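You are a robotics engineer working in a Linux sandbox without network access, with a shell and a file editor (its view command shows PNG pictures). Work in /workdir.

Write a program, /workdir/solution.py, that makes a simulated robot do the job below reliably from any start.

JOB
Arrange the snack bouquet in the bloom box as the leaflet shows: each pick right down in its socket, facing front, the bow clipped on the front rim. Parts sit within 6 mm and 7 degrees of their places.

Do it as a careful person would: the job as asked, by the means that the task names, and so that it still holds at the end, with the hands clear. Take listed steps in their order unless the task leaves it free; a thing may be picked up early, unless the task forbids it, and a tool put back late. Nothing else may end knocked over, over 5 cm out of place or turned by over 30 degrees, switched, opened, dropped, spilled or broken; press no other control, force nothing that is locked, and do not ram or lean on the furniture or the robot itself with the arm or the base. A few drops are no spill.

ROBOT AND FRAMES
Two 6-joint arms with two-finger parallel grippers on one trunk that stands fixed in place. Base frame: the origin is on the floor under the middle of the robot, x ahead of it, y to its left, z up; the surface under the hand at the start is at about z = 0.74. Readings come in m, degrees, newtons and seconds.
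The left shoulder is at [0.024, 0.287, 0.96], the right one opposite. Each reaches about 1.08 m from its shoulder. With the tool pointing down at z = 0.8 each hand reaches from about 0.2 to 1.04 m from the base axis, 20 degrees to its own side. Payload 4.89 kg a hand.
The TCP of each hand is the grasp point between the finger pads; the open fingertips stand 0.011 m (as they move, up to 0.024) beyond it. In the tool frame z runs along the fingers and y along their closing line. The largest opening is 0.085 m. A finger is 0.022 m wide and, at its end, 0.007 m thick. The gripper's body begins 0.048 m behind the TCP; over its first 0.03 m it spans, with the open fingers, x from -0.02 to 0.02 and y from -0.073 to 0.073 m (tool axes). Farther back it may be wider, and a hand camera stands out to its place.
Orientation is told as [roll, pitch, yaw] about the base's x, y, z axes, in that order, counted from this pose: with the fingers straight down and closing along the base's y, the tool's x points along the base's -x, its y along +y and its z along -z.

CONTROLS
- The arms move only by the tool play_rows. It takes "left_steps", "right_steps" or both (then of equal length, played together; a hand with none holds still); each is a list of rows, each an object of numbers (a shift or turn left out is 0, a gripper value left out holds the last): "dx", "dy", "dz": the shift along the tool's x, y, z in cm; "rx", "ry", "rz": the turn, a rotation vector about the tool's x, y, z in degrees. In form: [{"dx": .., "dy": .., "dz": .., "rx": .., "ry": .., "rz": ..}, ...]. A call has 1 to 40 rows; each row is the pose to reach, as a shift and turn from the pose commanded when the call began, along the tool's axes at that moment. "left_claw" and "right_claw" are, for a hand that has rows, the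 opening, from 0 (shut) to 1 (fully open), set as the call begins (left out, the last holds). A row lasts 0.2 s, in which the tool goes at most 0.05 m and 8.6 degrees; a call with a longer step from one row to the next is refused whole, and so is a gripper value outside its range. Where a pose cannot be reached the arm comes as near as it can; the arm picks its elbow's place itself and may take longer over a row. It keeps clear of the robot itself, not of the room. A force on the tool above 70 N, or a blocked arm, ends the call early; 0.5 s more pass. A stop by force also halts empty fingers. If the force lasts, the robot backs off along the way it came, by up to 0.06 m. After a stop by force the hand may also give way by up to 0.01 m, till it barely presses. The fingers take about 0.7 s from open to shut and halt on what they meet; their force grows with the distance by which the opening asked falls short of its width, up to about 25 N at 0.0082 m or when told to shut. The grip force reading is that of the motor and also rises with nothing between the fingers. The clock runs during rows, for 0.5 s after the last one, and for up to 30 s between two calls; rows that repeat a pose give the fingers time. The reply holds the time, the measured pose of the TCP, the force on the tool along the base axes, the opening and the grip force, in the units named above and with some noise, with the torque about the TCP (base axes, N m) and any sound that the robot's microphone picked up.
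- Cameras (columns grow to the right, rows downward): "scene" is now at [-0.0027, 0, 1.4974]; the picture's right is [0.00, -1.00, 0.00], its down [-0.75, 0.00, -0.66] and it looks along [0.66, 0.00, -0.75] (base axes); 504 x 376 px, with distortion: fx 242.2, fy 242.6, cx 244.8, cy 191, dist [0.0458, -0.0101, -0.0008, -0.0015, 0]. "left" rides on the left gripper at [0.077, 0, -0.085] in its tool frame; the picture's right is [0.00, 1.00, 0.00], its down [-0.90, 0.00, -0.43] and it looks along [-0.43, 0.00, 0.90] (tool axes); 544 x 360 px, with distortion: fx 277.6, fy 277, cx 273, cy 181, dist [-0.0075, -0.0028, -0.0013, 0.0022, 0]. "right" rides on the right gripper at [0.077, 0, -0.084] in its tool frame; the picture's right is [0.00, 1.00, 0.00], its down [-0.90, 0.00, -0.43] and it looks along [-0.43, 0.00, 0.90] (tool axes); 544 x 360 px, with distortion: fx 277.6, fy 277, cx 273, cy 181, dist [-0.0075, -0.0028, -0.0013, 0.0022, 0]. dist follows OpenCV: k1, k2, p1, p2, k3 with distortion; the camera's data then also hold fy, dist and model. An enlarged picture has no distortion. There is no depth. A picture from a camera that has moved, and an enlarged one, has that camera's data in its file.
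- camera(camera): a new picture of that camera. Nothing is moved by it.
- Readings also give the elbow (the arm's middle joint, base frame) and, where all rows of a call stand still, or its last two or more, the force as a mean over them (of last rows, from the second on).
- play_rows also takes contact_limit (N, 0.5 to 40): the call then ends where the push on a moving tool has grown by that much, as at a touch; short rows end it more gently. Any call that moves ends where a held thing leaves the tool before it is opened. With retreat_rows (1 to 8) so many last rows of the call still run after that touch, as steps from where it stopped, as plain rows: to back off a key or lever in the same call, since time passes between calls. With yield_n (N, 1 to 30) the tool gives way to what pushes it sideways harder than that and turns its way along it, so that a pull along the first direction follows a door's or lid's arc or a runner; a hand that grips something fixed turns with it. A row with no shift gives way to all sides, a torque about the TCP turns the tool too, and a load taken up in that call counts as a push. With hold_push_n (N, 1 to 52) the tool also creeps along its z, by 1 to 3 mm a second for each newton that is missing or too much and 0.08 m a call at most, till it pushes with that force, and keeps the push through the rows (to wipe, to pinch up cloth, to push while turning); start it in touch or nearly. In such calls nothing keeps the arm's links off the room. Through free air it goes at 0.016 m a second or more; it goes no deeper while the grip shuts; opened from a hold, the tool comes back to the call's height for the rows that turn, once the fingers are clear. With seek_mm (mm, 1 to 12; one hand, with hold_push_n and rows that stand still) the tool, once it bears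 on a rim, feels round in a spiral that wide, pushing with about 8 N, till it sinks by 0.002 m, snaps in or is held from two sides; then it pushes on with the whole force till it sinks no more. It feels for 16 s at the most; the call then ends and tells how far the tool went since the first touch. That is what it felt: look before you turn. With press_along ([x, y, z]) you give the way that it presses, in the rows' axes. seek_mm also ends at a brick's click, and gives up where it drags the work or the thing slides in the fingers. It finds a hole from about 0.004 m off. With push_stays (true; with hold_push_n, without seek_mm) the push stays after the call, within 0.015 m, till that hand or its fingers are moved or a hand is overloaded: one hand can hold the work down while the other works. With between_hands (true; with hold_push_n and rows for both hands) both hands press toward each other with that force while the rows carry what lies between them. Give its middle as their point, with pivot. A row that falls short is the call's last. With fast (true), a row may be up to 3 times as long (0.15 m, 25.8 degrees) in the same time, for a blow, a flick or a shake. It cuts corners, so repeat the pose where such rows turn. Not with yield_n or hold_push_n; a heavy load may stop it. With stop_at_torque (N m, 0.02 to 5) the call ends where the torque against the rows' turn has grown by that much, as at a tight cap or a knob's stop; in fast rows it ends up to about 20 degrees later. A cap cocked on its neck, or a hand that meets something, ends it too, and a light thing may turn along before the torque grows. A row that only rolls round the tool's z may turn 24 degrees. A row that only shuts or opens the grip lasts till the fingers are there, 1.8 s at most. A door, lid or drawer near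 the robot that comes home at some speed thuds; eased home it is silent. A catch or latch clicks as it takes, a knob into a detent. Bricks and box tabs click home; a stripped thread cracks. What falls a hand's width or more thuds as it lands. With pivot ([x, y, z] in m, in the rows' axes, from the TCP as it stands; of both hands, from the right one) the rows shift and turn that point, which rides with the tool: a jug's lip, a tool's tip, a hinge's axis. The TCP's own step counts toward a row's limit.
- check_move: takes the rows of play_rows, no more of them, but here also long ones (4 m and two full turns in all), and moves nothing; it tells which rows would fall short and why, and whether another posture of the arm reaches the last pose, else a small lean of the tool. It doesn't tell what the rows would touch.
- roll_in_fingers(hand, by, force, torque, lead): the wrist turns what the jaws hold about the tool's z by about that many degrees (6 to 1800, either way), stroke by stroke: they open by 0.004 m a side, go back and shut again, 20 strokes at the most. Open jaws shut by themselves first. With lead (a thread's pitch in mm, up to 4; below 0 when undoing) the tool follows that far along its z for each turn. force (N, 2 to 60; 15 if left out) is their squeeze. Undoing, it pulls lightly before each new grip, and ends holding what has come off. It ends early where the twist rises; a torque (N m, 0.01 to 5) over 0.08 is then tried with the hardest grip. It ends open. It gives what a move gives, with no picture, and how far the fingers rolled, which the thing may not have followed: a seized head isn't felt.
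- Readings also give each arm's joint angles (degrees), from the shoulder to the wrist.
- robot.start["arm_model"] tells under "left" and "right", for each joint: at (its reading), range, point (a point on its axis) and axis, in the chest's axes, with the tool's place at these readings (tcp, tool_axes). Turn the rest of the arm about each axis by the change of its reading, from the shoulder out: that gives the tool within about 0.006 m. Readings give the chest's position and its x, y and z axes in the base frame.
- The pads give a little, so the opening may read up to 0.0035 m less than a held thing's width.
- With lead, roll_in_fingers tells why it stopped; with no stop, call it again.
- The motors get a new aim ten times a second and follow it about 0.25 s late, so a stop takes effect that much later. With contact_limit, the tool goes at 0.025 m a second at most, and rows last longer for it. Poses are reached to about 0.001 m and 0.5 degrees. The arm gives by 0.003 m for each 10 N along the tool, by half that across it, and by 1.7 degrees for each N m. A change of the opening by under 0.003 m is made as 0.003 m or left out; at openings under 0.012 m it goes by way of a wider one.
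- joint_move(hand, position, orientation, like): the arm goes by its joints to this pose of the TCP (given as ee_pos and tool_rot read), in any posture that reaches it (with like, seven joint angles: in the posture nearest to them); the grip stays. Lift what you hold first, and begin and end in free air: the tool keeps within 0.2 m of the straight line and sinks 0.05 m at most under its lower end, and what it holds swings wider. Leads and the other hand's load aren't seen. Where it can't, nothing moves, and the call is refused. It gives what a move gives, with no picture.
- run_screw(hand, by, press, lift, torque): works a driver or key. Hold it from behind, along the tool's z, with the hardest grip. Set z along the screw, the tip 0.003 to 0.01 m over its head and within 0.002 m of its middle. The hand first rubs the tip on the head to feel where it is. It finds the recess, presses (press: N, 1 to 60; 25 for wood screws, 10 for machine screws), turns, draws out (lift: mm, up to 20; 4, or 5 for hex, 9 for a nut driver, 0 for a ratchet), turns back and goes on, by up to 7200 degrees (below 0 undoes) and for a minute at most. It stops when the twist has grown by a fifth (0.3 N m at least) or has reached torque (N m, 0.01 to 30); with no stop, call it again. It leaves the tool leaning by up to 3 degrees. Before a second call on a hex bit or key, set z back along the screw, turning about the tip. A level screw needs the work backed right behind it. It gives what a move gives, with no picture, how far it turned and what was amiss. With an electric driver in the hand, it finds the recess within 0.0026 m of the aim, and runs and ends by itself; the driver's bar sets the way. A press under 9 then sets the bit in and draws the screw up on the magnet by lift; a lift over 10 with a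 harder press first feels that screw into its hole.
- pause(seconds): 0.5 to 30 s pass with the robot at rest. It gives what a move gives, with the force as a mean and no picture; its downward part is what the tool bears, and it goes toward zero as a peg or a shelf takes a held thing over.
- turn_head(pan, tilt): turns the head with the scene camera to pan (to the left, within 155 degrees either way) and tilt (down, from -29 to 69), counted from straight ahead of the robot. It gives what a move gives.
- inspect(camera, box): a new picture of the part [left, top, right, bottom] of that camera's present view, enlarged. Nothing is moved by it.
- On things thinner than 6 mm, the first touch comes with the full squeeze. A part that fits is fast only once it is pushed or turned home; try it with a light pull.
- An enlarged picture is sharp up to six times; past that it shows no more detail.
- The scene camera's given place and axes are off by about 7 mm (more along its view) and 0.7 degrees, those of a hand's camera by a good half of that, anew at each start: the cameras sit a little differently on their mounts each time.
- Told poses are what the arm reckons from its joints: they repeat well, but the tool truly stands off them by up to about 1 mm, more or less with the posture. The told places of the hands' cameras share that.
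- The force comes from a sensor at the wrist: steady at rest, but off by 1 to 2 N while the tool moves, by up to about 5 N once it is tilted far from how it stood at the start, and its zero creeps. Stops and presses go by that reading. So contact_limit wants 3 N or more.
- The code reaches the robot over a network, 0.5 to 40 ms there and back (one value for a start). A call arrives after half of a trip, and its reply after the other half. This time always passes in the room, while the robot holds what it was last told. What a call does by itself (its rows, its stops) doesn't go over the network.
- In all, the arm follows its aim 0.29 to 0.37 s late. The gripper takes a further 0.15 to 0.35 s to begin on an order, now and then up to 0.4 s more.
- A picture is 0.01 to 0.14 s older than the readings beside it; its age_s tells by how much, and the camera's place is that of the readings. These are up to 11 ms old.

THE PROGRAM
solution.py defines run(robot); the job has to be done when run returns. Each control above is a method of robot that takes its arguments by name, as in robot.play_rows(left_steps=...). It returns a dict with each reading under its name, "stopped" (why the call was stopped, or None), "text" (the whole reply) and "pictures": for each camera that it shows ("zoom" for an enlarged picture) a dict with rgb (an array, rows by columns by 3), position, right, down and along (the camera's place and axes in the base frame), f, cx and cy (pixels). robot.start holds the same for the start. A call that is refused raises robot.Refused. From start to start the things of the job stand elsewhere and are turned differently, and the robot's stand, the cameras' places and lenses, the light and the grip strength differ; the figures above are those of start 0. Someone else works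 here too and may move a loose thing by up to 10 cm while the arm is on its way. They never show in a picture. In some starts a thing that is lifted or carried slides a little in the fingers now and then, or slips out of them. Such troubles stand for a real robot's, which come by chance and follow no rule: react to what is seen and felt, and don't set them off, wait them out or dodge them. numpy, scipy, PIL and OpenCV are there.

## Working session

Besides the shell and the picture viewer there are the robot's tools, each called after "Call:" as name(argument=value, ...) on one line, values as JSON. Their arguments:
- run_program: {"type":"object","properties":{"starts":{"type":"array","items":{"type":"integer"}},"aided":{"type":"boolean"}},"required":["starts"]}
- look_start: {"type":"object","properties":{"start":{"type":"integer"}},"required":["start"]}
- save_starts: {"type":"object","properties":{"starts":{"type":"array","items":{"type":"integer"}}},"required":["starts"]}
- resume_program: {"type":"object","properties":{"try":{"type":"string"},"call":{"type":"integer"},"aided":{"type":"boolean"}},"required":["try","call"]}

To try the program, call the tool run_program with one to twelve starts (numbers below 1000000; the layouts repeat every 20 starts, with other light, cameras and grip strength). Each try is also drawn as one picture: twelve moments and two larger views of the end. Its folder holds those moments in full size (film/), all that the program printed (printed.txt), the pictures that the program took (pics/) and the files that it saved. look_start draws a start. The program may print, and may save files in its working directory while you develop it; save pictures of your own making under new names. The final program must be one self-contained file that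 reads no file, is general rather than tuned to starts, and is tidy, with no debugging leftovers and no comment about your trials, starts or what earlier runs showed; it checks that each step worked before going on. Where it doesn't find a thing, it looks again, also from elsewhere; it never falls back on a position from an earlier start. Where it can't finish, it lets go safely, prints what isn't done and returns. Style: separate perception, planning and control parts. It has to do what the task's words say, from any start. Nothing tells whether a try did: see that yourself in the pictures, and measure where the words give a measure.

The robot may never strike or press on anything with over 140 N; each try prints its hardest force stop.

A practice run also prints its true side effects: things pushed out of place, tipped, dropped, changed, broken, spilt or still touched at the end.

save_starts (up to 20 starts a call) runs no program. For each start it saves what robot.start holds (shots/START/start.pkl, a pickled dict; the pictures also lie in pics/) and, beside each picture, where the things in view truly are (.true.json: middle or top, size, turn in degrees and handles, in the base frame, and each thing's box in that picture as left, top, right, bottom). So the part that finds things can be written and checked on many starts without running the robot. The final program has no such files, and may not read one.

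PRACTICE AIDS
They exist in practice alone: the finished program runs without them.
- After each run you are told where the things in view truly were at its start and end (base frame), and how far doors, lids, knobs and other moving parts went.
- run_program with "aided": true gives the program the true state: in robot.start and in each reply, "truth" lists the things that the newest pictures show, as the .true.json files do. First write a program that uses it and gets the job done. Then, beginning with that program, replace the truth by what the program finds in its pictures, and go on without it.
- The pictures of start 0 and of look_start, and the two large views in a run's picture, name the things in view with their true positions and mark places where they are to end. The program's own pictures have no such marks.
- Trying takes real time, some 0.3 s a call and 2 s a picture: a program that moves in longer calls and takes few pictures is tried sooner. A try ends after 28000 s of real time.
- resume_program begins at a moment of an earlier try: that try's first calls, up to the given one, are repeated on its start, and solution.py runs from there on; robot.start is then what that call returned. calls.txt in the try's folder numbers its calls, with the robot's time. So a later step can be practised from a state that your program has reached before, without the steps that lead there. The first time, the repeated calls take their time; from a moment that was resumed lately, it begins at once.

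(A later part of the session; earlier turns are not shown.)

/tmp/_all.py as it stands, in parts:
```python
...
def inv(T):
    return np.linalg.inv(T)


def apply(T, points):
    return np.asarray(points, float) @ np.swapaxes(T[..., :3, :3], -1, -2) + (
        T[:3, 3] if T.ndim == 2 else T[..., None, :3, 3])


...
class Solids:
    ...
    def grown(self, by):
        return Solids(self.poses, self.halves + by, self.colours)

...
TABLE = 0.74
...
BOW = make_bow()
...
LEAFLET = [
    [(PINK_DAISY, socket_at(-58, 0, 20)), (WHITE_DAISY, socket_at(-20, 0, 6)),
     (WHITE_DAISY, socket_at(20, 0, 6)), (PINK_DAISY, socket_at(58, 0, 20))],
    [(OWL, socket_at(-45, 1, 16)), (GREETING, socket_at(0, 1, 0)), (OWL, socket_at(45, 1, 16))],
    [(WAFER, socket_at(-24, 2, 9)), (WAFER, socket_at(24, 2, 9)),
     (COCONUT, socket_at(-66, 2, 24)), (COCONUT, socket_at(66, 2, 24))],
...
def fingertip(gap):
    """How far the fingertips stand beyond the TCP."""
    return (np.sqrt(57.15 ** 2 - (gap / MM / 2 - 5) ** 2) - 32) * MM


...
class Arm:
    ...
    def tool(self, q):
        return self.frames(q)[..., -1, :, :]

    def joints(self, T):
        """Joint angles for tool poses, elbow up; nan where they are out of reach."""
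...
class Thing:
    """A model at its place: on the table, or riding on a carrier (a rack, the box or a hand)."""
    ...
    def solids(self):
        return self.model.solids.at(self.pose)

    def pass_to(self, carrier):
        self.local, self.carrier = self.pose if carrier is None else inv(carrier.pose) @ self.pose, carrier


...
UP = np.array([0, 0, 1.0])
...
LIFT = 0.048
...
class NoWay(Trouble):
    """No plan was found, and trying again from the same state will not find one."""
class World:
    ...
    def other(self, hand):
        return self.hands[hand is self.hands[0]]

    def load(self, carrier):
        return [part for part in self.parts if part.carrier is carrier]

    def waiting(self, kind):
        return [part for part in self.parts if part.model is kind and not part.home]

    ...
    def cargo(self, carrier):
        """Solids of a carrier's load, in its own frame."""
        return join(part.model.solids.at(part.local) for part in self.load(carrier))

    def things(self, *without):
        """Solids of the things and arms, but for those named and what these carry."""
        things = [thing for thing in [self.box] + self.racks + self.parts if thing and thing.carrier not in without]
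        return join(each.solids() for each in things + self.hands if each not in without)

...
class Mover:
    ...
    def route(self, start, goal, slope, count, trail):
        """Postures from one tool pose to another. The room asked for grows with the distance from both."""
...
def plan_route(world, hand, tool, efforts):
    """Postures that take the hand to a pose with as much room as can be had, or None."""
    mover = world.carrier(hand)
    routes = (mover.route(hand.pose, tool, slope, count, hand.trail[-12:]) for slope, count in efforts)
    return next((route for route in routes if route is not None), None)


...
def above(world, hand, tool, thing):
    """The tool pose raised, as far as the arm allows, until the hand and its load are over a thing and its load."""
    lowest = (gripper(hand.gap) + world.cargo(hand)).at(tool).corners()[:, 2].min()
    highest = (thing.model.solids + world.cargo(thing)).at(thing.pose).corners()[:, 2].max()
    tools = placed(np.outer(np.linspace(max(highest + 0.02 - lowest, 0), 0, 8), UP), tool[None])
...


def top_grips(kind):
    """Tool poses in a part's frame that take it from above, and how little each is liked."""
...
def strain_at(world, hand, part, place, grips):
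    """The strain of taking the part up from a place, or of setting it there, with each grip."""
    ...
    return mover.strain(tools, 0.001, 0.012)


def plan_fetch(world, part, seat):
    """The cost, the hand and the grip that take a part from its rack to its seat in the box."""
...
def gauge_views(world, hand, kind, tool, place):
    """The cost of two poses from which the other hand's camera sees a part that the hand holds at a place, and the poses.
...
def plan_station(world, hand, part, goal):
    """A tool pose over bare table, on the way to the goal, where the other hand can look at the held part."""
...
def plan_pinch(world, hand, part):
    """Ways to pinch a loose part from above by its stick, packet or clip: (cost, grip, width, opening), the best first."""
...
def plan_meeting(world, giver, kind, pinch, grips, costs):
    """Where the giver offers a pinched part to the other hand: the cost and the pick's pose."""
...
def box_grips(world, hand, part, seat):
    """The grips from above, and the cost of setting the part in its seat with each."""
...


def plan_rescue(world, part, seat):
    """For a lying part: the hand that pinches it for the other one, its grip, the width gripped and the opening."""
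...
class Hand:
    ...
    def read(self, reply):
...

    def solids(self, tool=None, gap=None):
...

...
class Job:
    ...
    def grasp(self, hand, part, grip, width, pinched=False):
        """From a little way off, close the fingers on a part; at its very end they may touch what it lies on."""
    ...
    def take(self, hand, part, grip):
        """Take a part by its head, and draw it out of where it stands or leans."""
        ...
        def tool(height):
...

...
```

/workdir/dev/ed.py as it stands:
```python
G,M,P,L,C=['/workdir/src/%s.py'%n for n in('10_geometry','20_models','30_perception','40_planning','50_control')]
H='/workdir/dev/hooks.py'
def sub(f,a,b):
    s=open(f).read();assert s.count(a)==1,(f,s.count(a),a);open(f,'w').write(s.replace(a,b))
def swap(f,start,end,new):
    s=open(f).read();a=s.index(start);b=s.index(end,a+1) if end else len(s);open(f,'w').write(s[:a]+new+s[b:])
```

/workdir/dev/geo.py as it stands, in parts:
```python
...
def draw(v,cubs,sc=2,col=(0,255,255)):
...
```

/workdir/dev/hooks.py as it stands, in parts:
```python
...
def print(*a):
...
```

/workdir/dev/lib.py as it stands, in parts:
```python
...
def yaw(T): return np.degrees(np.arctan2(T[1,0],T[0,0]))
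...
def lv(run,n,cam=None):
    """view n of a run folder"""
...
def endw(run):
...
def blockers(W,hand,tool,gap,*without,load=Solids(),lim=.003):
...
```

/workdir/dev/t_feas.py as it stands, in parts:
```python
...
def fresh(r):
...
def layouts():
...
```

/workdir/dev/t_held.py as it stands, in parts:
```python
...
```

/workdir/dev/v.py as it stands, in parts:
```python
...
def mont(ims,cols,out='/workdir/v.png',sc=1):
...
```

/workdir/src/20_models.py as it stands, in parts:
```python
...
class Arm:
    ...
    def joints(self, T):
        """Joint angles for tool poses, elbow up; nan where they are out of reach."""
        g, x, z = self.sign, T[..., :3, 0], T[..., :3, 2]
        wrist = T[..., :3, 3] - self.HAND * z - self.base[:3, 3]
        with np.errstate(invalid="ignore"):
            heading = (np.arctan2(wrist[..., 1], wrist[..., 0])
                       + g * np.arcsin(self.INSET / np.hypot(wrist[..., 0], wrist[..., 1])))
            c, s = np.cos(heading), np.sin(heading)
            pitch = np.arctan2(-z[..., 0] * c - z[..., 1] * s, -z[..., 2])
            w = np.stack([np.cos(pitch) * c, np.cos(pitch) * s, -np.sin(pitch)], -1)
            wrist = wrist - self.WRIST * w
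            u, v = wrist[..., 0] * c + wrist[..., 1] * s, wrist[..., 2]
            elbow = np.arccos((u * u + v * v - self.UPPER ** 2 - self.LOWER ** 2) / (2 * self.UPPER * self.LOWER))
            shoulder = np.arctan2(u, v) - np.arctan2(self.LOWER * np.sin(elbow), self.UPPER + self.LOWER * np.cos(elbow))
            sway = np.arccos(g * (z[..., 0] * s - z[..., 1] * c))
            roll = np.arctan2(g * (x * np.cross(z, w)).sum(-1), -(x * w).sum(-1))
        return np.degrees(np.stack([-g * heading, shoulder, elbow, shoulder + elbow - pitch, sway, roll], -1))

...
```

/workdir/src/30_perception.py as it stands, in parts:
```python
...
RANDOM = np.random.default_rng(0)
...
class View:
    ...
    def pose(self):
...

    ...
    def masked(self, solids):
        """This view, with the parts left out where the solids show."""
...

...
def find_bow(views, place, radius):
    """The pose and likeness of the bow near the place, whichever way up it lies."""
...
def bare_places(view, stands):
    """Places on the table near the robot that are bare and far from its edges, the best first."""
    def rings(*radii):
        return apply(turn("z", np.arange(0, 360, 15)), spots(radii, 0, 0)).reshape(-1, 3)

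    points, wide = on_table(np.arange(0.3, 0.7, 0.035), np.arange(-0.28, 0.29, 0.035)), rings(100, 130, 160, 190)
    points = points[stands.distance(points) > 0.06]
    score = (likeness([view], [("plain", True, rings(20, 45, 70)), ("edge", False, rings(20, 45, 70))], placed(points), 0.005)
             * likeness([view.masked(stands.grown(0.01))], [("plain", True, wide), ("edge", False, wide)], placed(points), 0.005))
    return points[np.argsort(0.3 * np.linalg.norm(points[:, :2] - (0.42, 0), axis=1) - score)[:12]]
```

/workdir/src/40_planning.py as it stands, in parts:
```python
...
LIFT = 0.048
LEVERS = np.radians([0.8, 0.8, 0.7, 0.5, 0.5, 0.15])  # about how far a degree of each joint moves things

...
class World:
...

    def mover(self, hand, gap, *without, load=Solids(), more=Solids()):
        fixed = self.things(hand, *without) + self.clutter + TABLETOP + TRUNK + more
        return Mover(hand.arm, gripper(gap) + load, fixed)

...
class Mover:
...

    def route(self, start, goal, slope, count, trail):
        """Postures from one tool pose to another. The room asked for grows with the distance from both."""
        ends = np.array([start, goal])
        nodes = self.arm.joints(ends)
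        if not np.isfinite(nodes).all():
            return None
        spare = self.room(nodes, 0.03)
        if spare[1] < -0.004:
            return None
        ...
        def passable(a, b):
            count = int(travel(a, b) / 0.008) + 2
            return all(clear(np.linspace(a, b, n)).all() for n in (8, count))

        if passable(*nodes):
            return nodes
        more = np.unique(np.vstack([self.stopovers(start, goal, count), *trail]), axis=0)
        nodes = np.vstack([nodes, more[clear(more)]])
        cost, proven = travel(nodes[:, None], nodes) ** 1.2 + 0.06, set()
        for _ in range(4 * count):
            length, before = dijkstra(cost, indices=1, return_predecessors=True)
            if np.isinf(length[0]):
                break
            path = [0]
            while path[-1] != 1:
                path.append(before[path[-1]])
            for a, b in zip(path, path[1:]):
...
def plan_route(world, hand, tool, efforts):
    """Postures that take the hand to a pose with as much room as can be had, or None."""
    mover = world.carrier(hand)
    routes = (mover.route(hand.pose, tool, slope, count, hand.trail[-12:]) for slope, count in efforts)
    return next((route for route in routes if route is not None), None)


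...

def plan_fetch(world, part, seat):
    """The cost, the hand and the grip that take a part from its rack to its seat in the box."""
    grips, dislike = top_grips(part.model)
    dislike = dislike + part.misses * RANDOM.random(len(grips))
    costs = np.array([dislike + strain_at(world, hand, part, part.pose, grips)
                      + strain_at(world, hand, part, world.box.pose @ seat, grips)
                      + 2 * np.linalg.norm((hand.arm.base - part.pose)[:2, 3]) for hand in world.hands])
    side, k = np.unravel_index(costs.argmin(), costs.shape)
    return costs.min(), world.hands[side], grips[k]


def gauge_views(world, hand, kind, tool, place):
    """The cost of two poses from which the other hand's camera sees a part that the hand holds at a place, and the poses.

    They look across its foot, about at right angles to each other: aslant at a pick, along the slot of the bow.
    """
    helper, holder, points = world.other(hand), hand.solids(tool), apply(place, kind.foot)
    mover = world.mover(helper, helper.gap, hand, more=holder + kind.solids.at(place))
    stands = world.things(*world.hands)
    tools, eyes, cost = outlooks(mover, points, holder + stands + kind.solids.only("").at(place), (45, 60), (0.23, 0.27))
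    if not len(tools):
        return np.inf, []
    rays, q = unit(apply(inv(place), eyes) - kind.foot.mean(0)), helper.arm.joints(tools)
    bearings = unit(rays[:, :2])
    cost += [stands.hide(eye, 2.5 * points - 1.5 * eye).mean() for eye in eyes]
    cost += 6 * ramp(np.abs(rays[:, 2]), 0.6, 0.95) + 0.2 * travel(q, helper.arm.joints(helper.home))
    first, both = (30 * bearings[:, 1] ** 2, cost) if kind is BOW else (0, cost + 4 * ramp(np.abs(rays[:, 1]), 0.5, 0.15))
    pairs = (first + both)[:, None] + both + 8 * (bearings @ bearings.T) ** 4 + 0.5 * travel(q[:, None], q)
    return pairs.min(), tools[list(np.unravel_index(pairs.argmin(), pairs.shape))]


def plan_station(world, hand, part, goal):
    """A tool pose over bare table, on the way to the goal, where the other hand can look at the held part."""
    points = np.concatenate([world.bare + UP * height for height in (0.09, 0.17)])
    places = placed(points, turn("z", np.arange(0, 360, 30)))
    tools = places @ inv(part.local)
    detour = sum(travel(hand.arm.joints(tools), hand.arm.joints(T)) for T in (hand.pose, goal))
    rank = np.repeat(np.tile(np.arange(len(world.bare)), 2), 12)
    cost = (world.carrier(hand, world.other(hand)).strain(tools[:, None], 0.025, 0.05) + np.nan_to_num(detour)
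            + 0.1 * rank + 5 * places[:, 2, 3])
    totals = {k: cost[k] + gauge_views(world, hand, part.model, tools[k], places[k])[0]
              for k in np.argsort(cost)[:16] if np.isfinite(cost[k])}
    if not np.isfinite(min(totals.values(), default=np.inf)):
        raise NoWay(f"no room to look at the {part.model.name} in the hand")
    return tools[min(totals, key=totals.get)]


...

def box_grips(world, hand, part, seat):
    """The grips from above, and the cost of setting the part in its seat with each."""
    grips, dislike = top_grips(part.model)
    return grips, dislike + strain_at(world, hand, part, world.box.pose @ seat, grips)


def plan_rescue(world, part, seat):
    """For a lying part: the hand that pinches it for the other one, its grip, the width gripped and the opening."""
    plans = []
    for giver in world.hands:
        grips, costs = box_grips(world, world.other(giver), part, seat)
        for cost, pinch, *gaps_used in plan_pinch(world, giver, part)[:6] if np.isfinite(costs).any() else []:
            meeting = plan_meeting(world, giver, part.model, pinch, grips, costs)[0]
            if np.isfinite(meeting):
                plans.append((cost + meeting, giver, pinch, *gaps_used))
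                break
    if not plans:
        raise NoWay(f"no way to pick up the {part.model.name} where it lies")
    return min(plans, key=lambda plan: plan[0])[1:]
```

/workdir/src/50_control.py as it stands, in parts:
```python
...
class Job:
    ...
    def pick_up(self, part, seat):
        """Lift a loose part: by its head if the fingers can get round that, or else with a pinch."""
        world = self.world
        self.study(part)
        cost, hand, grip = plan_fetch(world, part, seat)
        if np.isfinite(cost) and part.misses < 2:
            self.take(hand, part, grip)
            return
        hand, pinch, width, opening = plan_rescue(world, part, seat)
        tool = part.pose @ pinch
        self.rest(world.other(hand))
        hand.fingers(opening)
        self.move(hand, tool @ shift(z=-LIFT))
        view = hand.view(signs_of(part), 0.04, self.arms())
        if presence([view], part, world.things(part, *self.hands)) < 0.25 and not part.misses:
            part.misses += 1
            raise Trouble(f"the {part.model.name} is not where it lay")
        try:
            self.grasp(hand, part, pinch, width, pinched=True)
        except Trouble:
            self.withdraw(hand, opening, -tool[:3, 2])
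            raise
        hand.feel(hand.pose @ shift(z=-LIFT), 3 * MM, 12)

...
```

View /workdir/v.png

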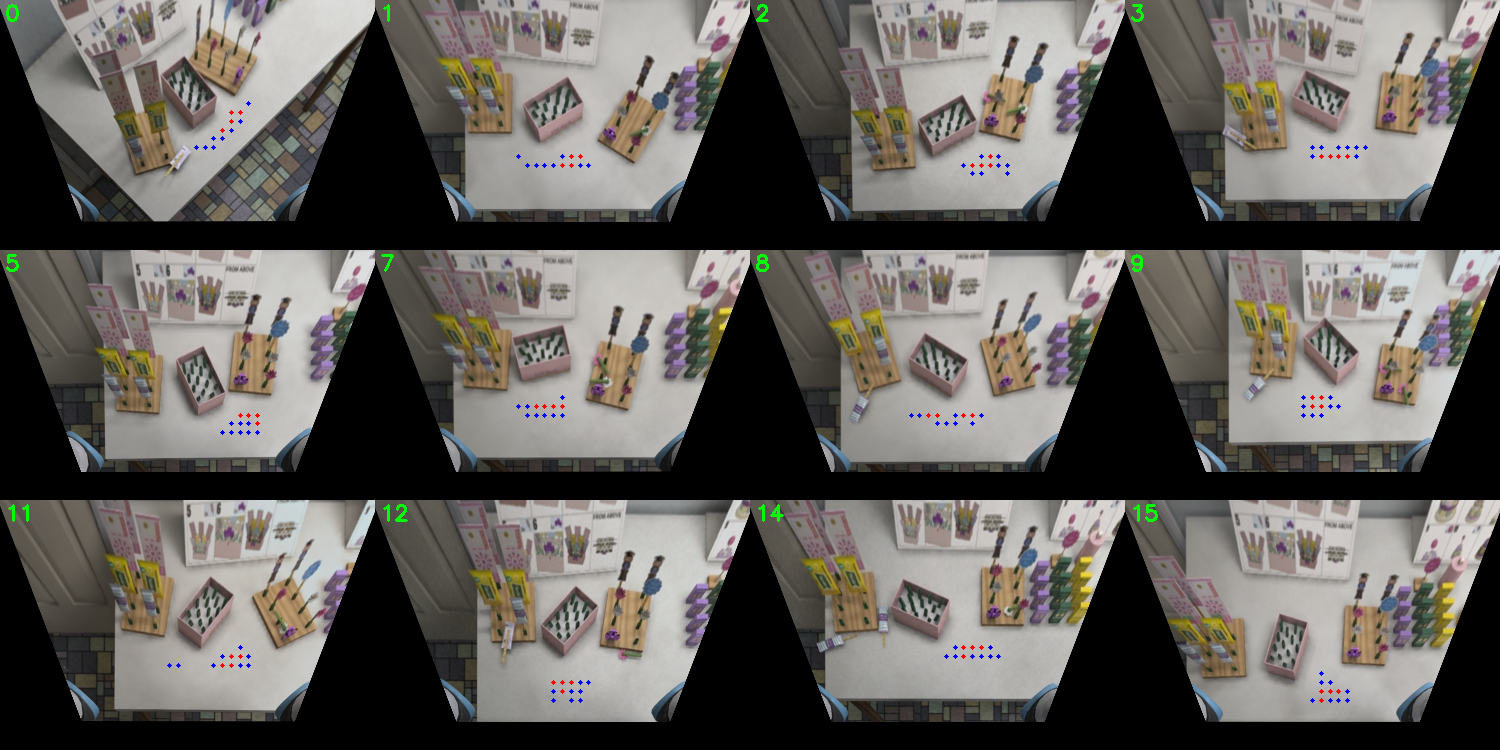

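```bash
cd /workdir && cat > dev/t_carry.py <<'EOF'
"""whole carries on recorded layouts: station, gauge cost, stray of the routes"""
exec(open('/workdir/dev/t_feas.py').read().split("if __name__")[0])
old='old' in sys.argv
for s,r in list(layouts().items())[int(sys.argv[1])::int(sys.argv[2])]:
    W=fresh(r);nb=bare_places(lv(r,1),W.things(*W.hands))
    if not old: W.bare=nb
    hull=cv2.convexHull(np.float32([p[:2] for p in [*nb]+[t.pose[:3,3] for t in [W.box]+W.parts]]))
    out=[];t=time.time();G=[];S=[];Z=[];LL=[];Hs=[]
    def go(h,T):
        global st,zz,ll
        R=plan_route(W,h,T,[(0.15,120),(0.1,300),(0.05,400),(0,400)])
        if R is None: out.append('NOROUTE');h.pose=T;return
        Q=np.concatenate([np.linspace(a,b,12) for a,b in zip(R,R[1:])]);X=h.arm.tool(Q);h.pose=T
        if W.load(h):
            P=apply(X@p.local,[p.model.head.mean(0)])[:,0];st=max(st,max(-cv2.pointPolygonTest(hull,tuple(x[:2]),True) for x in P));zz=max(zz,(X@p.local)[:,2,3].max()-TABLE);ll+=np.linalg.norm(np.diff(P,axis=0),axis=1).sum()
    for step in LEAFLET:
        for kind,seat in step:
            for h in W.hands: h.pose=h.home;h.gap=.085
            c,h,g,p=min(((*plan_fetch(W,p,seat),p) for p in W.waiting(kind)),key=lambda x:x[0])
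            h.pose=p.pose@g;p.pass_to(h);h.gap=kind.thickness;h.pose=pose(UP*LIFT)@h.pose;goal=W.box.pose@seat@kind.way_in[0]@inv(p.local);st=zz=ll=0
            go(h,plan_station(W,h,p,goal));c,tools=gauge_views(W,h,kind,h.pose,p.pose);G.append(c);Hs.append(p.pose[2,3]-TABLE)
            for T in tools: go(W.other(h),T)
            go(W.other(h),W.other(h).home);go(h,above(W,h,goal,W.box));go(h,goal);S.append(st);Z.append(zz);LL.append(ll)
            p.carrier,p.local,p.home=W.box,seat,True
    print('%2d'%s,out,round(time.time()-t),'len %.2f'%np.mean(LL),'\n  gauge',np.round(G,1),'\n  h',(np.array(Hs)*100).round().astype(int),'stray',(np.array(S)*100).astype(int),'z',(np.array(Z)*100).astype(int),flush=True)
EOF
(python3 dev/t_carry.py 0 4 old > /tmp/a.txt & python3 dev/t_carry.py 2 4 old > /tmp/b.txt; wait); cat /tmp/a.txt /tmp/b.txt
```

```text
 0 [] 16 len 0.88 
  gauge [2.1 1.9 1.9 3.2 1.9 1.8 3.2 1.7 1.6 1.6 1.5 1.7 1.7 1.7 1.9] 
  h [9 9 9 9 9 9 9 9 9 9 9 9 9 9 9] stray [ 0  0  0  0  0  0  0  4  0 12  4  0  0  4  5] z [12 18 16 21 18 22 30 26 38 26 25 24 28 19 42]
 5 [] 11 len 0.84 
  gauge [1.9 1.9 1.8 2.1 1.8 1.8 1.8 1.6 1.8 2.2 2.3 1.9 1.8 1.9 2.2] 
  h [ 9  9  9  9  9  9  9  9  9  9  9  9  9  9 17] stray [3 3 2 2 3 3 3 7 3 9 3 3 3 3 3] z [12 14 15 20 25 20 25 24 24 26 28 45 29 30 38]
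11 [] 10 len 0.94 
  gauge [1.6 1.6 1.7 1.9 1.8 1.7 1.8 1.6 1.6 1.8 1.8 1.6 1.6 1.6 2.2] 
  h [17 17 17 17  9  9  9  9  9  9  9  9  9  9 17] stray [ 2  2  2  2  2  6  2  6  6  8  9  7 11 11  2] z [17 17 18 19 18 24 23 25 28 26 32 26 26 32 32]
16 [] 8 len 0.88 
  gauge [1.8 1.6 1.6 2.1 1.6 1.6 1.6 1.6 1.6 1.7 1.6 1.6 1.6 1.6 2.1] 
  h [ 9  9  9  9  9  9  9  9  9  9  9  9  9  9 17] stray [1 0 0 0 4 0 0 0 0 0 4 2 0 5 0] z [10 16 23 20 21 22 22 31 29 29 30 26 32 34 32]
 2 ['NOROUTE'] 8 len 0.82 
  gauge [1.7 1.7 1.7 2.2 1.7 1.7 1.6 1.6 1.6 1.9 1.9 1.7 1.8 1.7 2.2] 
  h [9 9 9 9 9 9 9 9 9 9 9 9 9 9 9] stray [3 3 3 3 3 3 3 5 3 3 3 3 3 3 3] z [ 9 14 16 17 34 21 20 30 22 27 27 26 31 45 33]
 8 [] 7 len 0.85 
  gauge [1.8 1.6 1.6 2.1 1.6 1.6 1.6 1.6 1.6 1.8 1.7 1.6 1.6 1.8 1.9] 
  h [9 9 9 9 9 9 9 9 9 9 9 9 9 9 9] stray [0 0 0 0 0 0 0 0 0 0 0 0 0 0 0] z [14 14 14 17 22 20 20 26 24 33 29 26 28 34 32]
14 [] 8 len 0.94 
  gauge [1.6 1.7 1.7 3.9 1.6 1.6 1.6 1.6 1.6 1.6 1.6 1.8 3.7 2.2 5.2] 
  h [9 9 9 9 9 9 9 9 9 9 9 9 9 9 9] stray [ 6  6  6  6  6  6  6  6  6  6  6  6  5  5 13] z [13 14 14 15 16 20 18 26 26 29 27 26 29 31 39]
```

```bash
cd /workdir && cat > /tmp/e3.py <<'EOF'
import sys; sys.path.insert(0,'/workdir/dev')
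from ed import *
sub(L,'''    def mover(self, hand, gap,''','''    def stray(self, hand, q):
        """How far each posture takes a hand's load from the middle of the work toward the table's edges."""
        far = np.zeros(len(q))
        for part in self.load(hand):
            places = [*self.bare, *(stand.pose[:3, 3] for stand in [self.box] + self.racks)]
            hull = cv2.convexHull(np.float32(places)[:, :2].copy())
            heads = apply(hand.arm.tool(q) @ part.local, part.model.head).mean(1)
            far += [max(-cv2.pointPolygonTest(hull, head[:2], True), 0) for head in heads]
        return far

    def mover(self, hand, gap,''')
sub(L,'def route(self, start, goal, slope, count, trail):','def route(self, start, goal, slope, count, trail, toll):')
sub(L,'** 1.2 + 0.06, set()','** 1.2 + 0.06 + toll(nodes), set()')
sub(L,'''    routes = (mover.route(hand.pose, tool, slope, count, hand.trail[-12:]) for slope, count in efforts)
''','''    routes = (mover.route(hand.pose, tool, slope, count, hand.trail[-12:], lambda q: 4 * world.stray(hand, q))
              for slope, count in efforts)
''')
sub(L,'''    points = np.concatenate([world.bare + UP * height for height in (0.09, 0.17)])
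''','''    points = np.concatenate([world.bare + UP * height for height in (0.06, 0.1, 0.17)])
''')
sub(L,'np.arange(len(world.bare)), 2), 12)','np.arange(len(world.bare)), 3), 12)')
sub(L,'+ 0.1 * rank + 5 * places[:, 2, 3])','+ 0.05 * rank + 8 * places[:, 2, 3])')
sub(L,'for k in np.argsort(cost)[:16] if np.isfinite(cost[k])}','for k in np.argsort(cost)[np.cumsum(np.arange(30) // 4 + 1) - 1] if np.isfinite(cost[k])}')
sub(P,'- score)[:12]]','- score)[:16]]')
EOF
python3 /tmp/e3.py; (python3 dev/t_carry.py 0 4 > /tmp/a.txt & python3 dev/t_carry.py 2 4 > /tmp/b.txt; wait); cat /tmp/a.txt /tmp/b.txt
```

```text
 0 [] 15 len 0.84 
  gauge [1.6 1.6 1.6 1.9 1.6 1.6 2.2 1.6 1.7 1.6 1.6 1.9 1.9 1.6 1.8] 
  h [ 6  6  6  6  6 10  6  6  6  6  6  6  6  6 17] stray [0 0 0 0 0 0 0 1 0 0 6 0 0 1 0] z [11 19 16 16 18 20 20 27 32 34 36 24 28 34 32]
 5 [] 10 len 0.97 
  gauge [1.9 1.9 1.8 2.6 1.8 1.8 1.9 1.6 1.6 1.9 1.6 1.6 1.6 1.9 2.2] 
  h [ 6  6  6  6  6  6  6  6  6  6  6  6  6  6 17] stray [0 0 0 0 0 0 0 0 0 0 0 0 0 0 0] z [19 18 16 18 28 20 21 26 24 37 26 30 30 33 34]
11 [] 14 len 0.95 
  gauge [1.8 1.9 2.1 2.  1.9 2.2 2.2 1.5 1.6 1.5 3.2 1.5 1.5 1.7 2.3] 
  h [ 6  6  6 10  6  6  6  6  6  6 10  6  6  6 10] stray [0 0 0 0 0 0 0 0 0 0 1 0 0 0 0] z [15 14 16 20 21 22 24 26 38 26 28 26 35 41 32]
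16 [] 19 len 0.96 
  gauge [1.8 1.7 2.  2.1 1.7 1.7 1.7 1.7 1.6 1.5 1.6 1.6 1.6 1.6 2.9] 
  h [ 6  6  6  6  6  6  6  6  6  6  6  6  6  6 10] stray [0 0 0 0 0 0 0 0 0 0 4 0 0 5 0] z [16 16 23 23 23 24 27 26 28 26 47 26 35 40 32]
 2 ['NOROUTE'] 11 len 0.92 
  gauge [1.8 1.9 1.8 2.1 1.7 1.7 1.8 1.7 1.7 1.7 2.  2.1 1.6 1.7 2.6] 
  h [ 6 10  6 10  6  6  6  6  6  6 10  6  6  6 17] stray [0 0 0 0 0 0 0 0 0 0 0 0 0 0 0] z [11 14 19 25 42 20 20 26 33 33 26 33 36 40 33]
 8 [] 11 len 0.91 
  gauge [1.8 1.9 1.9 2.2 1.7 1.7 1.7 1.7 1.5 1.6 1.6 1.6 1.5 1.5 1.8] 
  h [ 6  6  6  6  6  6  6  6  6  6  6  6  6  6 10] stray [0 0 0 0 0 0 0 0 0 0 0 0 0 0 0] z [15 16 14 15 17 21 20 26 24 31 28 34 26 25 32]
14 [] 10 len 0.96 
  gauge [1.9 2.1 2.1 2.8 1.6 1.8 1.9 1.6 1.5 1.6 1.9 1.6 1.8 1.6 2.5] 
  h [ 6  6  6  6  6  6  6  6  6  6  6  6  6  6 10] stray [0 0 0 0 0 0 0 0 0 0 0 0 0 0 0] z [13 16 19 18 17 22 23 26 28 24 30 26 29 35 32]
```

```bash
cd /workdir && python3 - <<'EOF'
import sys; sys.path.insert(0,'/workdir/dev')
from ed import *
sub(L,'[np.cumsum(np.arange(30) // 4 + 1) - 1]','[:120:4]')
sub('/workdir/dev/t_carry.py',"out.append('NOROUTE')","out.append('NOROUTE %s %s load=%d %s'%(kind.name,h.side,len(W.load(h)),blockers(W,h,T,h.gap,*W.load(h),load=W.cargo(h),lim=.01)))")
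EOF
cat > dev/t_bowres.py <<'EOF'
exec(open('/workdir/dev/lib.py').read())
for s in (11,2,3,34,5,7,8,9):
    r=f'/workdir/runs/024_start{s}';n=len(glob.glob(r+'/v*.pk'));W=endw(r);W.bare=bare_places(lv(r,1),W.things(*W.hands))
    V=[lv(r,k) for k in (n-4,n-2,n)];c=[t for v in V for t in v.raw['truth'] if 'bow' in t['name']][0];C=np.array(c['centre'])
    T,sc=find_bow(V,C,.08);p=Thing(BOW,T);W.parts=[Thing(k,x,W.box) for st in LEAFLET[:-1] for k,x in st]+[p];seat=LEAFLET[-1][0][1]
    t=time.time();c,h,g=plan_fetch(W,p,seat);o='%d %s up=%d fetch %.1f'%(s,C,T[2,1]<0,c)
    try: h,g,w,op=plan_rescue(W,p,seat);o+=' rescue %s tip %s z %s'%(h.side,apply(g,(0,0,fingertip(w)))*1000,g[:3,2]);o+=' meet %.1f'%plan_meeting(W,h,BOW,g,*box_grips(W,W.other(h),p,seat))[0]
    except NoWay: o+=' NOWAY %s %s'%([len(plan_pinch(W,h,p)) for h in W.hands],[np.isfinite(box_grips(W,h,p,seat)[1]).sum() for h in W.hands])
    fp=find_bow([v.masked(p.solids().grown(.01)) for v in V],C,.17)[1]
    print(o,'%.0fs'%(time.time()-t),'false %.2f'%fp,flush=True)
EOF
(python3 dev/t_carry.py 2 20 > /tmp/a.txt; python3 dev/t_carry.py 1 2 | grep len >> /tmp/a.txt) & python3 dev/t_bowres.py; wait; cat /tmp/a.txt
```

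```text
11 [ 0.39 -0.17  0.75] up=0 fetch inf rescue left tip [ 0.22 -1.99 -8.  ] z [ 0.11 -0.99 -0.  ] meet 4.8 4s false 0.00
2 [ 0.52 -0.16  0.75] up=0 fetch inf rescue right tip [ 0.26 -1.98 -8.  ] z [ 0.12 -0.96 -0.26] meet 4.5 4s false 0.00
3 [ 0.66 -0.19  0.75] up=0 fetch inf rescue right tip [ 0.27 -1.98 -8.  ] z [ 0.13 -0.96 -0.26] meet 4.5 4s false 0.00
34 [ 0.63 -0.15  0.75] up=0 fetch inf rescue right tip [ 0.15 -1.99 -8.  ] z [ 0.07 -1.    0.  ] meet 6.7 4s false 0.00
5 [0.41 0.09 0.75] up=1 fetch 7.2 NOWAY [0, 0] [np.int64(72), np.int64(58)] 3s false 0.00
7 [ 0.54 -0.05  0.75] up=0 fetch inf rescue left tip [ 0.21 -1.99 -8.  ] z [ 0.11 -0.99 -0.  ] meet 4.8 4s false 0.00
8 [ 0.55 -0.17  0.75] up=1 fetch inf NOWAY [0, 0] [np.int64(46), np.int64(93)] 3s false 0.00
9 [ 0.53 -0.15  0.75] up=0 fetch inf rescue right tip [ 0.2  -1.99 -8.  ] z [ 0.1  -0.96  0.26] meet 5.2 3s false 0.00
 2 ['NOROUTE bow left load=1 '] 11 len 0.93 
  gauge [1.8 1.8 1.9 2.2 1.8 1.8 1.8 1.7 1.6 2.  2.  1.8 1.8 1.7 1.6] 
  h [ 6  6 10  6  6  6  6  6  6  6 10  6  6  6 10] stray [0 0 0 0 0 0 0 0 0 0 0 0 0 0 0] z [10 14 14 16 41 20 20 26 29 31 26 28 42 48 33]
 1 [] 14 len 0.86 
 3 [] 12 len 0.90 
 7 [] 11 len 0.88 
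 9 [] 11 len 0.90 
12 [] 11 len 0.88 
15 [] 14 len 0.97 
```

```bash
cd /workdir && cat > /tmp/t1.py <<'EOF'
exec(open('/workdir/dev/t_feas.py').read().split("if __name__")[0])
r=layouts()[2];W=fresh(r);W.bare=bare_places(lv(r,1),W.things(*W.hands));p=W.waiting(BOW)[0];W.parts=[Thing(k,x,W.box) for st in LEAFLET[:-1] for k,x in st]+[p];seat=LEAFLET[-1][0][1]
print('box',W.box.pose[:3,3],yaw(W.box.pose))
c,h,g=plan_fetch(W,p,seat);print(c,h.side,g[:3,:3]);h.pose=p.pose@g;p.pass_to(h);h.gap=.055;h.pose=pose(UP*LIFT)@h.pose;goal=W.box.pose@seat@BOW.way_in[0]@inv(p.local)
for n,f in (('station',lambda:plan_station(W,h,p,goal)),('above',lambda:above(W,h,goal,W.box)),('goal',lambda:goal)):
    T=f();print(n,T[:3,3],h.arm.joints(T),blockers(W,h,T,h.gap,p,load=W.cargo(h),lim=.02))
    for e in [(0.15,120),(0.1,300),(0.1,300),(0.05,400),(0,400),(0,400)]:
        t=time.time();R=plan_route(W,h,T,[e]);print('  ',e,None if R is None else len(R),'%.1f'%(time.time()-t))
    h.pose=T
s=8;r=f'/workdir/runs/024_start{s}';n=len(glob.glob(r+'/v*.pk'));W=endw(r)
V=[lv(r,k) for k in (n-4,n-2,n)];c=[t for v in V for t in v.raw['truth'] if 'bow' in t['name']][0];C=np.array(c['centre'])
T,sc=find_bow(V,C,.08);p=Thing(BOW,T);W.parts=[Thing(k,x,W.box) for st in LEAFLET[:-1] for k,x in st]+[p];print(T,c)
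G,_=top_grips(BOW)
for h in W.hands:
  for k in range(6,len(G),14):
    for kk in (k,k+1): print(h.side,kk//14*7,blockers(W,h,T@G[kk],.072,p,lim=.002))
mont([draw(v,BOW.solids,T,sc=1) for v in V],3)
EOF
python3 /tmp/t1.py
```

```text
box [ 0.56 -0.04  0.74] -61.66722583436332
9.290322212207629 left [[ 0.17  0.98 -0.12]
 [ 0.56 -0.    0.83]
 [ 0.81 -0.21 -0.55]]
station [ 0.45 -0.25  0.82] [  64.15   55.38   81.97  162.51  142.82 -134.9 ] 
   (0.15, 120) None 0.0
   (0.1, 300) None 0.0
   (0.1, 300) None 0.0
   (0.05, 400) None 0.0
   (0, 400) None 0.0
   (0, 400) None 0.0
above [ 0.47 -0.09  1.06] [ 57.24  27.88  81.93 104.38 146.67 -97.89] 
   (0.15, 120) 2 0.0
   (0.1, 300) 2 0.0
   (0.1, 300) 2 0.0
   (0.05, 400) 2 0.0
   (0, 400) 2 0.0
   (0, 400) 2 0.0
goal [ 0.47 -0.09  0.81] [ 57.24  46.95  92.09 133.61 146.67 -97.89] bloom box:15 white daisy@bloom:17 white daisy@bloom:17
   (0.15, 120) 3 0.0
   (0.1, 300) 3 0.1
   (0.1, 300) 3 0.0
   (0.05, 400) 2 0.0
   (0, 400) 2 0.0
   (0, 400) 2 0.0
[[ 0.45 -0.21 -0.87  0.53]
 [ 0.89  0.1   0.44 -0.17]
 [-0.01 -0.97  0.23  0.75]
 [ 0.    0.    0.    1.  ]] {'name': 'clip-on bow', 'centre': [0.546, -0.175, 0.75], 'size': [0.057, 0.021, 0.033], 'yaw': 63.0, 'tilt': 90, 'foot_top_z': [0.74, 0.761]}
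left 0 reach [  47.   71.   93.  239.  110. -175.]
left 0 reach [ 47.  71.  93. 239. 110.   5.]
left 7 reach [  47.   66.   96.  231.  108. -172.]
left 7 reach [ 47.  66.  96. 231. 108.   8.]
left 14 reach [  46.   62.   98.  221.  107. -170.]
left 14 reach [ 46.  62.  98. 221. 107.  10.]
left 21 
left 21 table:-13
left 28 
left 28 
left 35 flower rack:2 coconut@bloom:1
left 35 flower rack:2 coconut@bloom:1
left 42 flower rack:2 coconut@bloom:-7
left 42 flower rack:2 coconut@bloom:-7
left 49 flower rack:1 coconut@bloom:-13
left 49 flower rack:1 coconut@bloom:-13
left 56 flower rack:1 coconut@bloom:-14
left 56 flower rack:1 coconut@bloom:-14
right 0 reach [  36.   67.  115.  244.  150. -156.]
right 0 reach [ 36.  67. 115. 244. 150.  24.]
right 7 reach [  34.   61.  120.  233.  145. -148.]
right 7 reach [ 34.  61. 120. 233. 145.  32.]
right 14 reach [  33.   55.  123.  223.  140. -142.]
right 14 reach [ 33.  55. 123. 223. 140.  38.]
right 21 
right 21 table:-13
right 28 
right 28 
right 35 flower rack:2 coconut@bloom:1
right 35 flower rack:2 coconut@bloom:1
right 42 flower rack:2 coconut@bloom:-7
right 42 flower rack:2 coconut@bloom:-7
right 49 flower rack:1 coconut@bloom:-13
right 49 flower rack:1 coconut@bloom:-13
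right 56 flower rack:1 coconut@bloom:-14
right 56 flower rack:1 coconut@bloom:-14
```

```bash
cd /workdir && cat > /tmp/e4.py <<'EOF'
import sys; sys.path.insert(0,'/workdir/dev')
from ed import *
sub(M,'''            elbow = np.arccos((u * u + v * v - self.UPPER ** 2 - self.LOWER ** 2) / (2 * self.UPPER * self.LOWER))
''','''            stretch = (u * u + v * v - self.UPPER ** 2 - self.LOWER ** 2) / (2 * self.UPPER * self.LOWER)
            elbow = np.arccos(stretch - np.clip(stretch - 1, 0, 0.05))
''')
sub(L,'''LEVERS =''','''DETOUR = 50  # the cost of having to lay a part down on its way and grip it anew
LEVERS =''')
swap(L,'def box_grips(','def plan_rescue(','')
swap(L,'def plan_fetch(','def gauge_views(','''def box_grips(world, hand, part, seat):
    """The grips from above, and the cost of setting the part in its seat with each."""
    grips, dislike = top_grips(part.model)
    return grips, dislike + strain_at(world, hand, part, world.box.pose @ seat, grips)


def plan_fetch(world, part, seat):
    """The cost, the hand and the grip from above that take a part from where it is to its seat in the box."""
    grips, _ = top_grips(part.model)
    setting = np.array([box_grips(world, hand, part, seat)[1] for hand in world.hands])
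    costs = (np.minimum(setting, setting.min() + DETOUR) + part.misses * RANDOM.random(len(grips))
             + [strain_at(world, hand, part, part.pose, grips) + 2 * np.linalg.norm((hand.arm.base - part.pose)[:2, 3])
                for hand in world.hands])
    side, k = np.unravel_index(costs.argmin(), costs.shape)
    return costs.min(), world.hands[side], grips[k]


''')
swap(L,'def plan_rescue(',None,'''def plan_rescue(world, part, seat):
    """For a lying part: the hand that pinches it for the other one, its grip, the width gripped and the opening; or None."""
    plans = []
    for giver in world.hands:
        grips, costs = box_grips(world, world.other(giver), part, seat)
        for cost, pinch, *gaps_used in plan_pinch(world, giver, part)[:6]:
            meeting = plan_meeting(world, giver, part.model, pinch, grips, costs)[0]
            plans.append((cost + min(meeting, DETOUR), giver, pinch, *gaps_used))
            if np.isfinite(meeting):
                break
    return min(plans, key=lambda plan: plan[0])[1:] if plans else None
''')
sub(C,'''        if np.isfinite(cost) and part.misses < 2:
            self.take(hand, part, grip)
            return
        hand, pinch, width, opening = plan_rescue(world, part, seat)
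        tool = part.pose @ pinch
        self.rest''','''        rescue = None if cost < DETOUR and part.misses < 2 else plan_rescue(world, part, seat)
        if rescue:
            self.pinch(part, *rescue)
        elif np.isfinite(cost):
            self.take(hand, part, grip)
        else:
            raise NoWay(f"no way to pick up the {part.model.name} where it lies")

    def pinch(self, part, hand, grip, width, opening):
        world, tool = self.world, part.pose @ grip
        self.rest''')
sub(C,'self.grasp(hand, part, pinch, width, pinched=True)','self.grasp(hand, part, grip, width, pinched=True)')
EOF
python3 /tmp/e4.py; python3 /tmp/t1.py | head -9; (python3 dev/t_held.py 0 2 > /tmp/a.txt & python3 dev/t_held.py 1 2 > /tmp/b.txt; wait); cat /tmp/a.txt /tmp/b.txt
```

```text
box [ 0.56 -0.04  0.74] -61.66722583436332
9.29032221220763 left [[ 0.17  0.98 -0.12]
 [ 0.56 -0.    0.83]
 [ 0.81 -0.21 -0.55]]
station [ 0.45 -0.25  0.82] [  64.15   55.38   81.97  162.51  142.82 -134.9 ] 
   (0.15, 120) None 0.0
   (0.1, 300) None 0.0
   (0.1, 300) None 0.0
   (0.05, 400) None 0.0
20 93 wafer ok=1 pin=0 sh=0.89 sc=0.69 [0.6  0.05 0.14] [-0.07 -0.07  0.43] true 0.9 0s
21 59 white daisy ok=0 pin=0 sh=0.57 sc=0.56 NONE
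21 69 white daisy ok=0 pin=0 sh=0.74 sc=0.69 [-0.17 -2.46 -1.85] [-4.18 -0.05 -3.68] true 155.8 0s
21 79 white daisy ok=0 pin=0 sh=0.65 sc=0.62 [ 0.54 -3.05 -1.02] [-10.35  -0.04   0.2 ] true 172.8 0s
22 103 wafer ok=0 pin=0 sh=0.72 sc=0.69 [1.11 3.37 3.49] [-0.05  0.03 -0.98] true 0.5 0s
22 113 wafer ok=1 pin=0 sh=0.48 sc=0.68 [1.57 1.49 2.09] [ 0.63 -0.18 -0.26] true 2.5 0s
22 125 coconut ok=1 pin=0 sh=0.74 sc=0.69 [ 0.24 -0.03  2.1 ] [-0.11 -0.09 -0.14] true 2.1 0s
22 144 wafer ok=0 pin=1 sh=0.76 sc=0.05 [ -0.29 -10.23 -26.1 ] [  -0.69  -11.38 -177.81] true 57.2 1s
22 150 wafer ok=0 pin=1 sh=0.62 sc=0.05 [ -5.78 -12.48 -14.34] [-12.7    4.77  -5.14] true 55.8 1s
22 156 wafer ok=0 pin=1 sh=0.72 sc=0.12 [  0.56  -0.2  -26.26] [  0.82   0.4  179.99] true 38.8 1s
22 162 wafer ok=0 pin=1 sh=0.51 sc=0.06 [ -0.5    0.53 -28.37] [-0.48 -0.19 -2.92] true 45.9 1s
22 175 wafer ok=0 pin=1 sh=0.67 sc=0.05 [  0.93  -0.1  -15.39] [-1.05 -0.9  -7.56] true 56.1 1s
22 181 wafer ok=0 pin=1 sh=0.60 sc=0.07 [ -5.94 -25.83 -16.6 ] [-24.34   5.53  -7.79] true 46.0 1s
22 187 wafer ok=0 pin=1 sh=0.67 sc=0.07 [  2.91 -14.81  -9.41] [-15.65  -0.86  -5.35] true 58.3 1s
22 193 wafer ok=0 pin=1 sh=0.66 sc=0.06 [ -0.89  -0.26 -20.14] [-0.09  0.45 -3.12] true 53.1 1s
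22 199 wafer ok=0 pin=1 sh=0.72 sc=0.07 [  0.36  -0.7  -27.02] [ -0.34   0.65 176.38] true 48.5 1s
22 205 wafer ok=0 pin=1 sh=0.54 sc=0.06 [ -0.39 -11.45  -5.84] [-11.29   0.12  -0.55] true 56.4 1s
22 211 wafer ok=0 pin=1 sh=0.56 sc=0.08 [ -0.79   0.79 -26.48] [  -2.46    1.13 -179.58] true 41.7 1s
22 217 wafer ok=0 pin=1 sh=0.63 sc=0.07 [ -1.65 -15.28 -17.74] [-16.56   0.72  -3.74] true 47.9 1s
23 71 owl ok=0 pin=0 sh=0.88 sc=0.82 [ 0.53 -2.03 -1.36] [0.15 0.15 0.4 ] true 0.8 0s
23 98 wafer ok=1 pin=0 sh=0.85 sc=0.69 [0.85 0.02 0.62] [ 0.06 -0.12  0.57] true 0.6 0s
27 217 owl ok=0 pin=0 sh=0.89 sc=0.69 [ 0.65 -0.26 -2.26] [-0.07 -0.01 -1.58] true 0.3 0s
27 232 wafer ok=1 pin=0 sh=0.83 sc=0.69 [0.34 0.97 3.77] [0.13 0.04 0.18] true 4.0 0s
27 296 money ok=0 pin=1 sh=0.50 sc=0.12 [ 2.09  0.16 -2.45] [  0.17   0.09 -86.38] true 1.6 1s
27 302 money ok=0 pin=1 sh=0.49 sc=0.08 [-2.68 -2.05  0.87] [ -3.03  -2.96 -93.53] true 0.9 1s
29 136 coconut ok=1 pin=0 sh=0.81 sc=0.69 [ 1.1  -0.2  -0.78] [-0.01 -0.02  0.48] true 2.7 0s
31 94 wafer ok=1 pin=0 sh=0.80 sc=0.69 [-0.17 -1.88 -4.69] [-0.07 -0.01 -0.36] true 1.3 0s
34 78 white daisy ok=0 pin=1 sh=0.41 sc=0.00 NONE
36 27 pink daisy ok=0 pin=0 sh=0.99 sc=0.75 [-1.66 -0.2  -1.18] [0.05 0.04 0.01] true 3.4 0s
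t5 150 owl ok=0 pin=0 sh=0.91 sc=0.78 [-1.81  0.69 -7.31] [0.12 0.07 1.01] true 2.8 0s
20 60 owl ok=0 pin=0 sh=0.92 sc=0.69 [ 0.12 -0.05 -0.52] [-0.03 -0.03  2.33] true 0.5 0s
21 54 white daisy ok=0 pin=0 sh=0.66 sc=0.69 [0.77 2.32 2.28] [3.34 0.18 0.7 ] true 162.2 0s
21 349 wafer ok=1 pin=0 sh=0.84 sc=0.69 [1.52 0.34 1.32] [0.02 0.03 1.1 ] true 3.7 0s
22 97 wafer ok=1 pin=0 sh=0.77 sc=0.81 [-0.51  0.85  0.2 ] [ 0.05  0.26 -8.37] true 2.0 0s
22 108 wafer ok=0 pin=0 sh=0.77 sc=0.69 [2.54 3.31 2.59] [ 0.18  0.04 -1.1 ] true 0.7 0s
22 141 wafer ok=0 pin=1 sh=0.60 sc=0.09 [ -1.47 -14.3  -21.79] [-14.24   0.     0.31] true 54.0 1s
22 147 wafer ok=0 pin=1 sh=0.68 sc=0.05 [ -1.87 -14.53 -17.57] [-13.21   0.32   0.23] true 52.0 1s
22 153 wafer ok=0 pin=1 sh=0.55 sc=0.07 [ -0.83  -0.03 -25.31] [-0.33  0.67 -2.59] true 42.7 1s
22 159 wafer ok=0 pin=1 sh=0.72 sc=0.08 [ -1.91 -17.4  -18.63] [-17.     1.64  -5.58] true 48.7 1s
22 172 wafer ok=0 pin=1 sh=0.60 sc=0.09 [  4.67  -1.58 -34.76] [-1.86 -4.66 -2.08] true 42.2 1s
22 178 wafer ok=0 pin=1 sh=0.65 sc=0.07 [ -2.32 -19.47 -20.58] [-19.5    0.77  -8.56] true 45.2 1s
22 184 wafer ok=0 pin=1 sh=0.73 sc=0.07 [  0.2   -0.49 -20.85] [-0.2  -0.28 -6.15] true 50.4 1s
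22 190 wafer ok=0 pin=1 sh=0.77 sc=0.07 [  0.31  -1.12 -20.99] [-0.33 -0.36 -3.1 ] true 50.1 1s
22 196 wafer ok=0 pin=1 sh=0.76 sc=0.09 [  0.49  -0.42 -23.41] [  0.04   0.64 177.85] true 47.5 1s
22 202 wafer ok=0 pin=1 sh=0.72 sc=0.08 [ -0.94   0.91 -20.03] [  -1.13    0.31 -178.39] true 50.9 1s
22 208 wafer ok=0 pin=1 sh=0.82 sc=0.08 [ -0.08   0.19 -23.18] [  0.36   0.14 176.87] true 47.2 1s
22 214 wafer ok=0 pin=1 sh=0.75 sc=0.09 [  0.24  -0.81 -24.12] [-0.19 -0.26 -0.24] true 47.2 1s
23 39 white daisy ok=1 pin=0 sh=0.77 sc=0.69 [0.96 0.03 0.55] [-0.09 -0.07 -0.07] true 3.5 0s
27 143 pink daisy ok=1 pin=0 sh=0.97 sc=0.82 [-1.45 -0.14 -1.  ] [0.04 0.02 0.08] true 0.4 0s
27 238 wafer ok=0 pin=0 sh=0.82 sc=0.69 [0.77 0.22 1.4 ] [ 0.05 -0.14 -0.22] true 1.4 0s
27 293 money ok=0 pin=1 sh=0.44 sc=0.11 [ 1.92  3.81 -6.86] [  5.3    6.08 -89.53] true 0.7 1s
27 299 money ok=0 pin=1 sh=0.55 sc=0.12 [ 1.64  1.42 -2.76] [ -0.16   0.65 -90.05] true 0.5 1s
27 305 money ok=0 pin=1 sh=0.52 sc=0.24 [2.74 0.91 0.44] [ -0.04  -1.19 -93.67] true 1.0 1s
29 107 wafer ok=1 pin=0 sh=0.85 sc=0.80 [1.32 0.48 0.81] [ 0.29 -0.89  0.11] true 1.5 0s
29 157 money ok=1 pin=0 sh=0.85 sc=0.69 [-0.88 -0.03 -1.11] [-0.01 -0.01 -0.24] true 0.4 0s
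31 56 white daisy ok=1 pin=0 sh=0.85 sc=0.69 [0.6  0.11 2.09] [0.04 0.06 0.49] true 3.8 0s
36 66 pink daisy ok=1 pin=0 sh=0.99 sc=0.82 [-0.96 -0.19 -0.92] [ 0.03  0.   -0.24] true 0.8 0s
t5 183 wafer ok=1 pin=0 sh=0.85 sc=0.72 [0.53 1.12 1.12] [ 0.4  -0.02  0.64] true 0.7 0s
t5 209 coconut ok=1 pin=0 sh=0.79 sc=0.69 [ 0.61 -0.06  2.4 ] [-0.01 -0.14  0.01] true 1.7 0s
```

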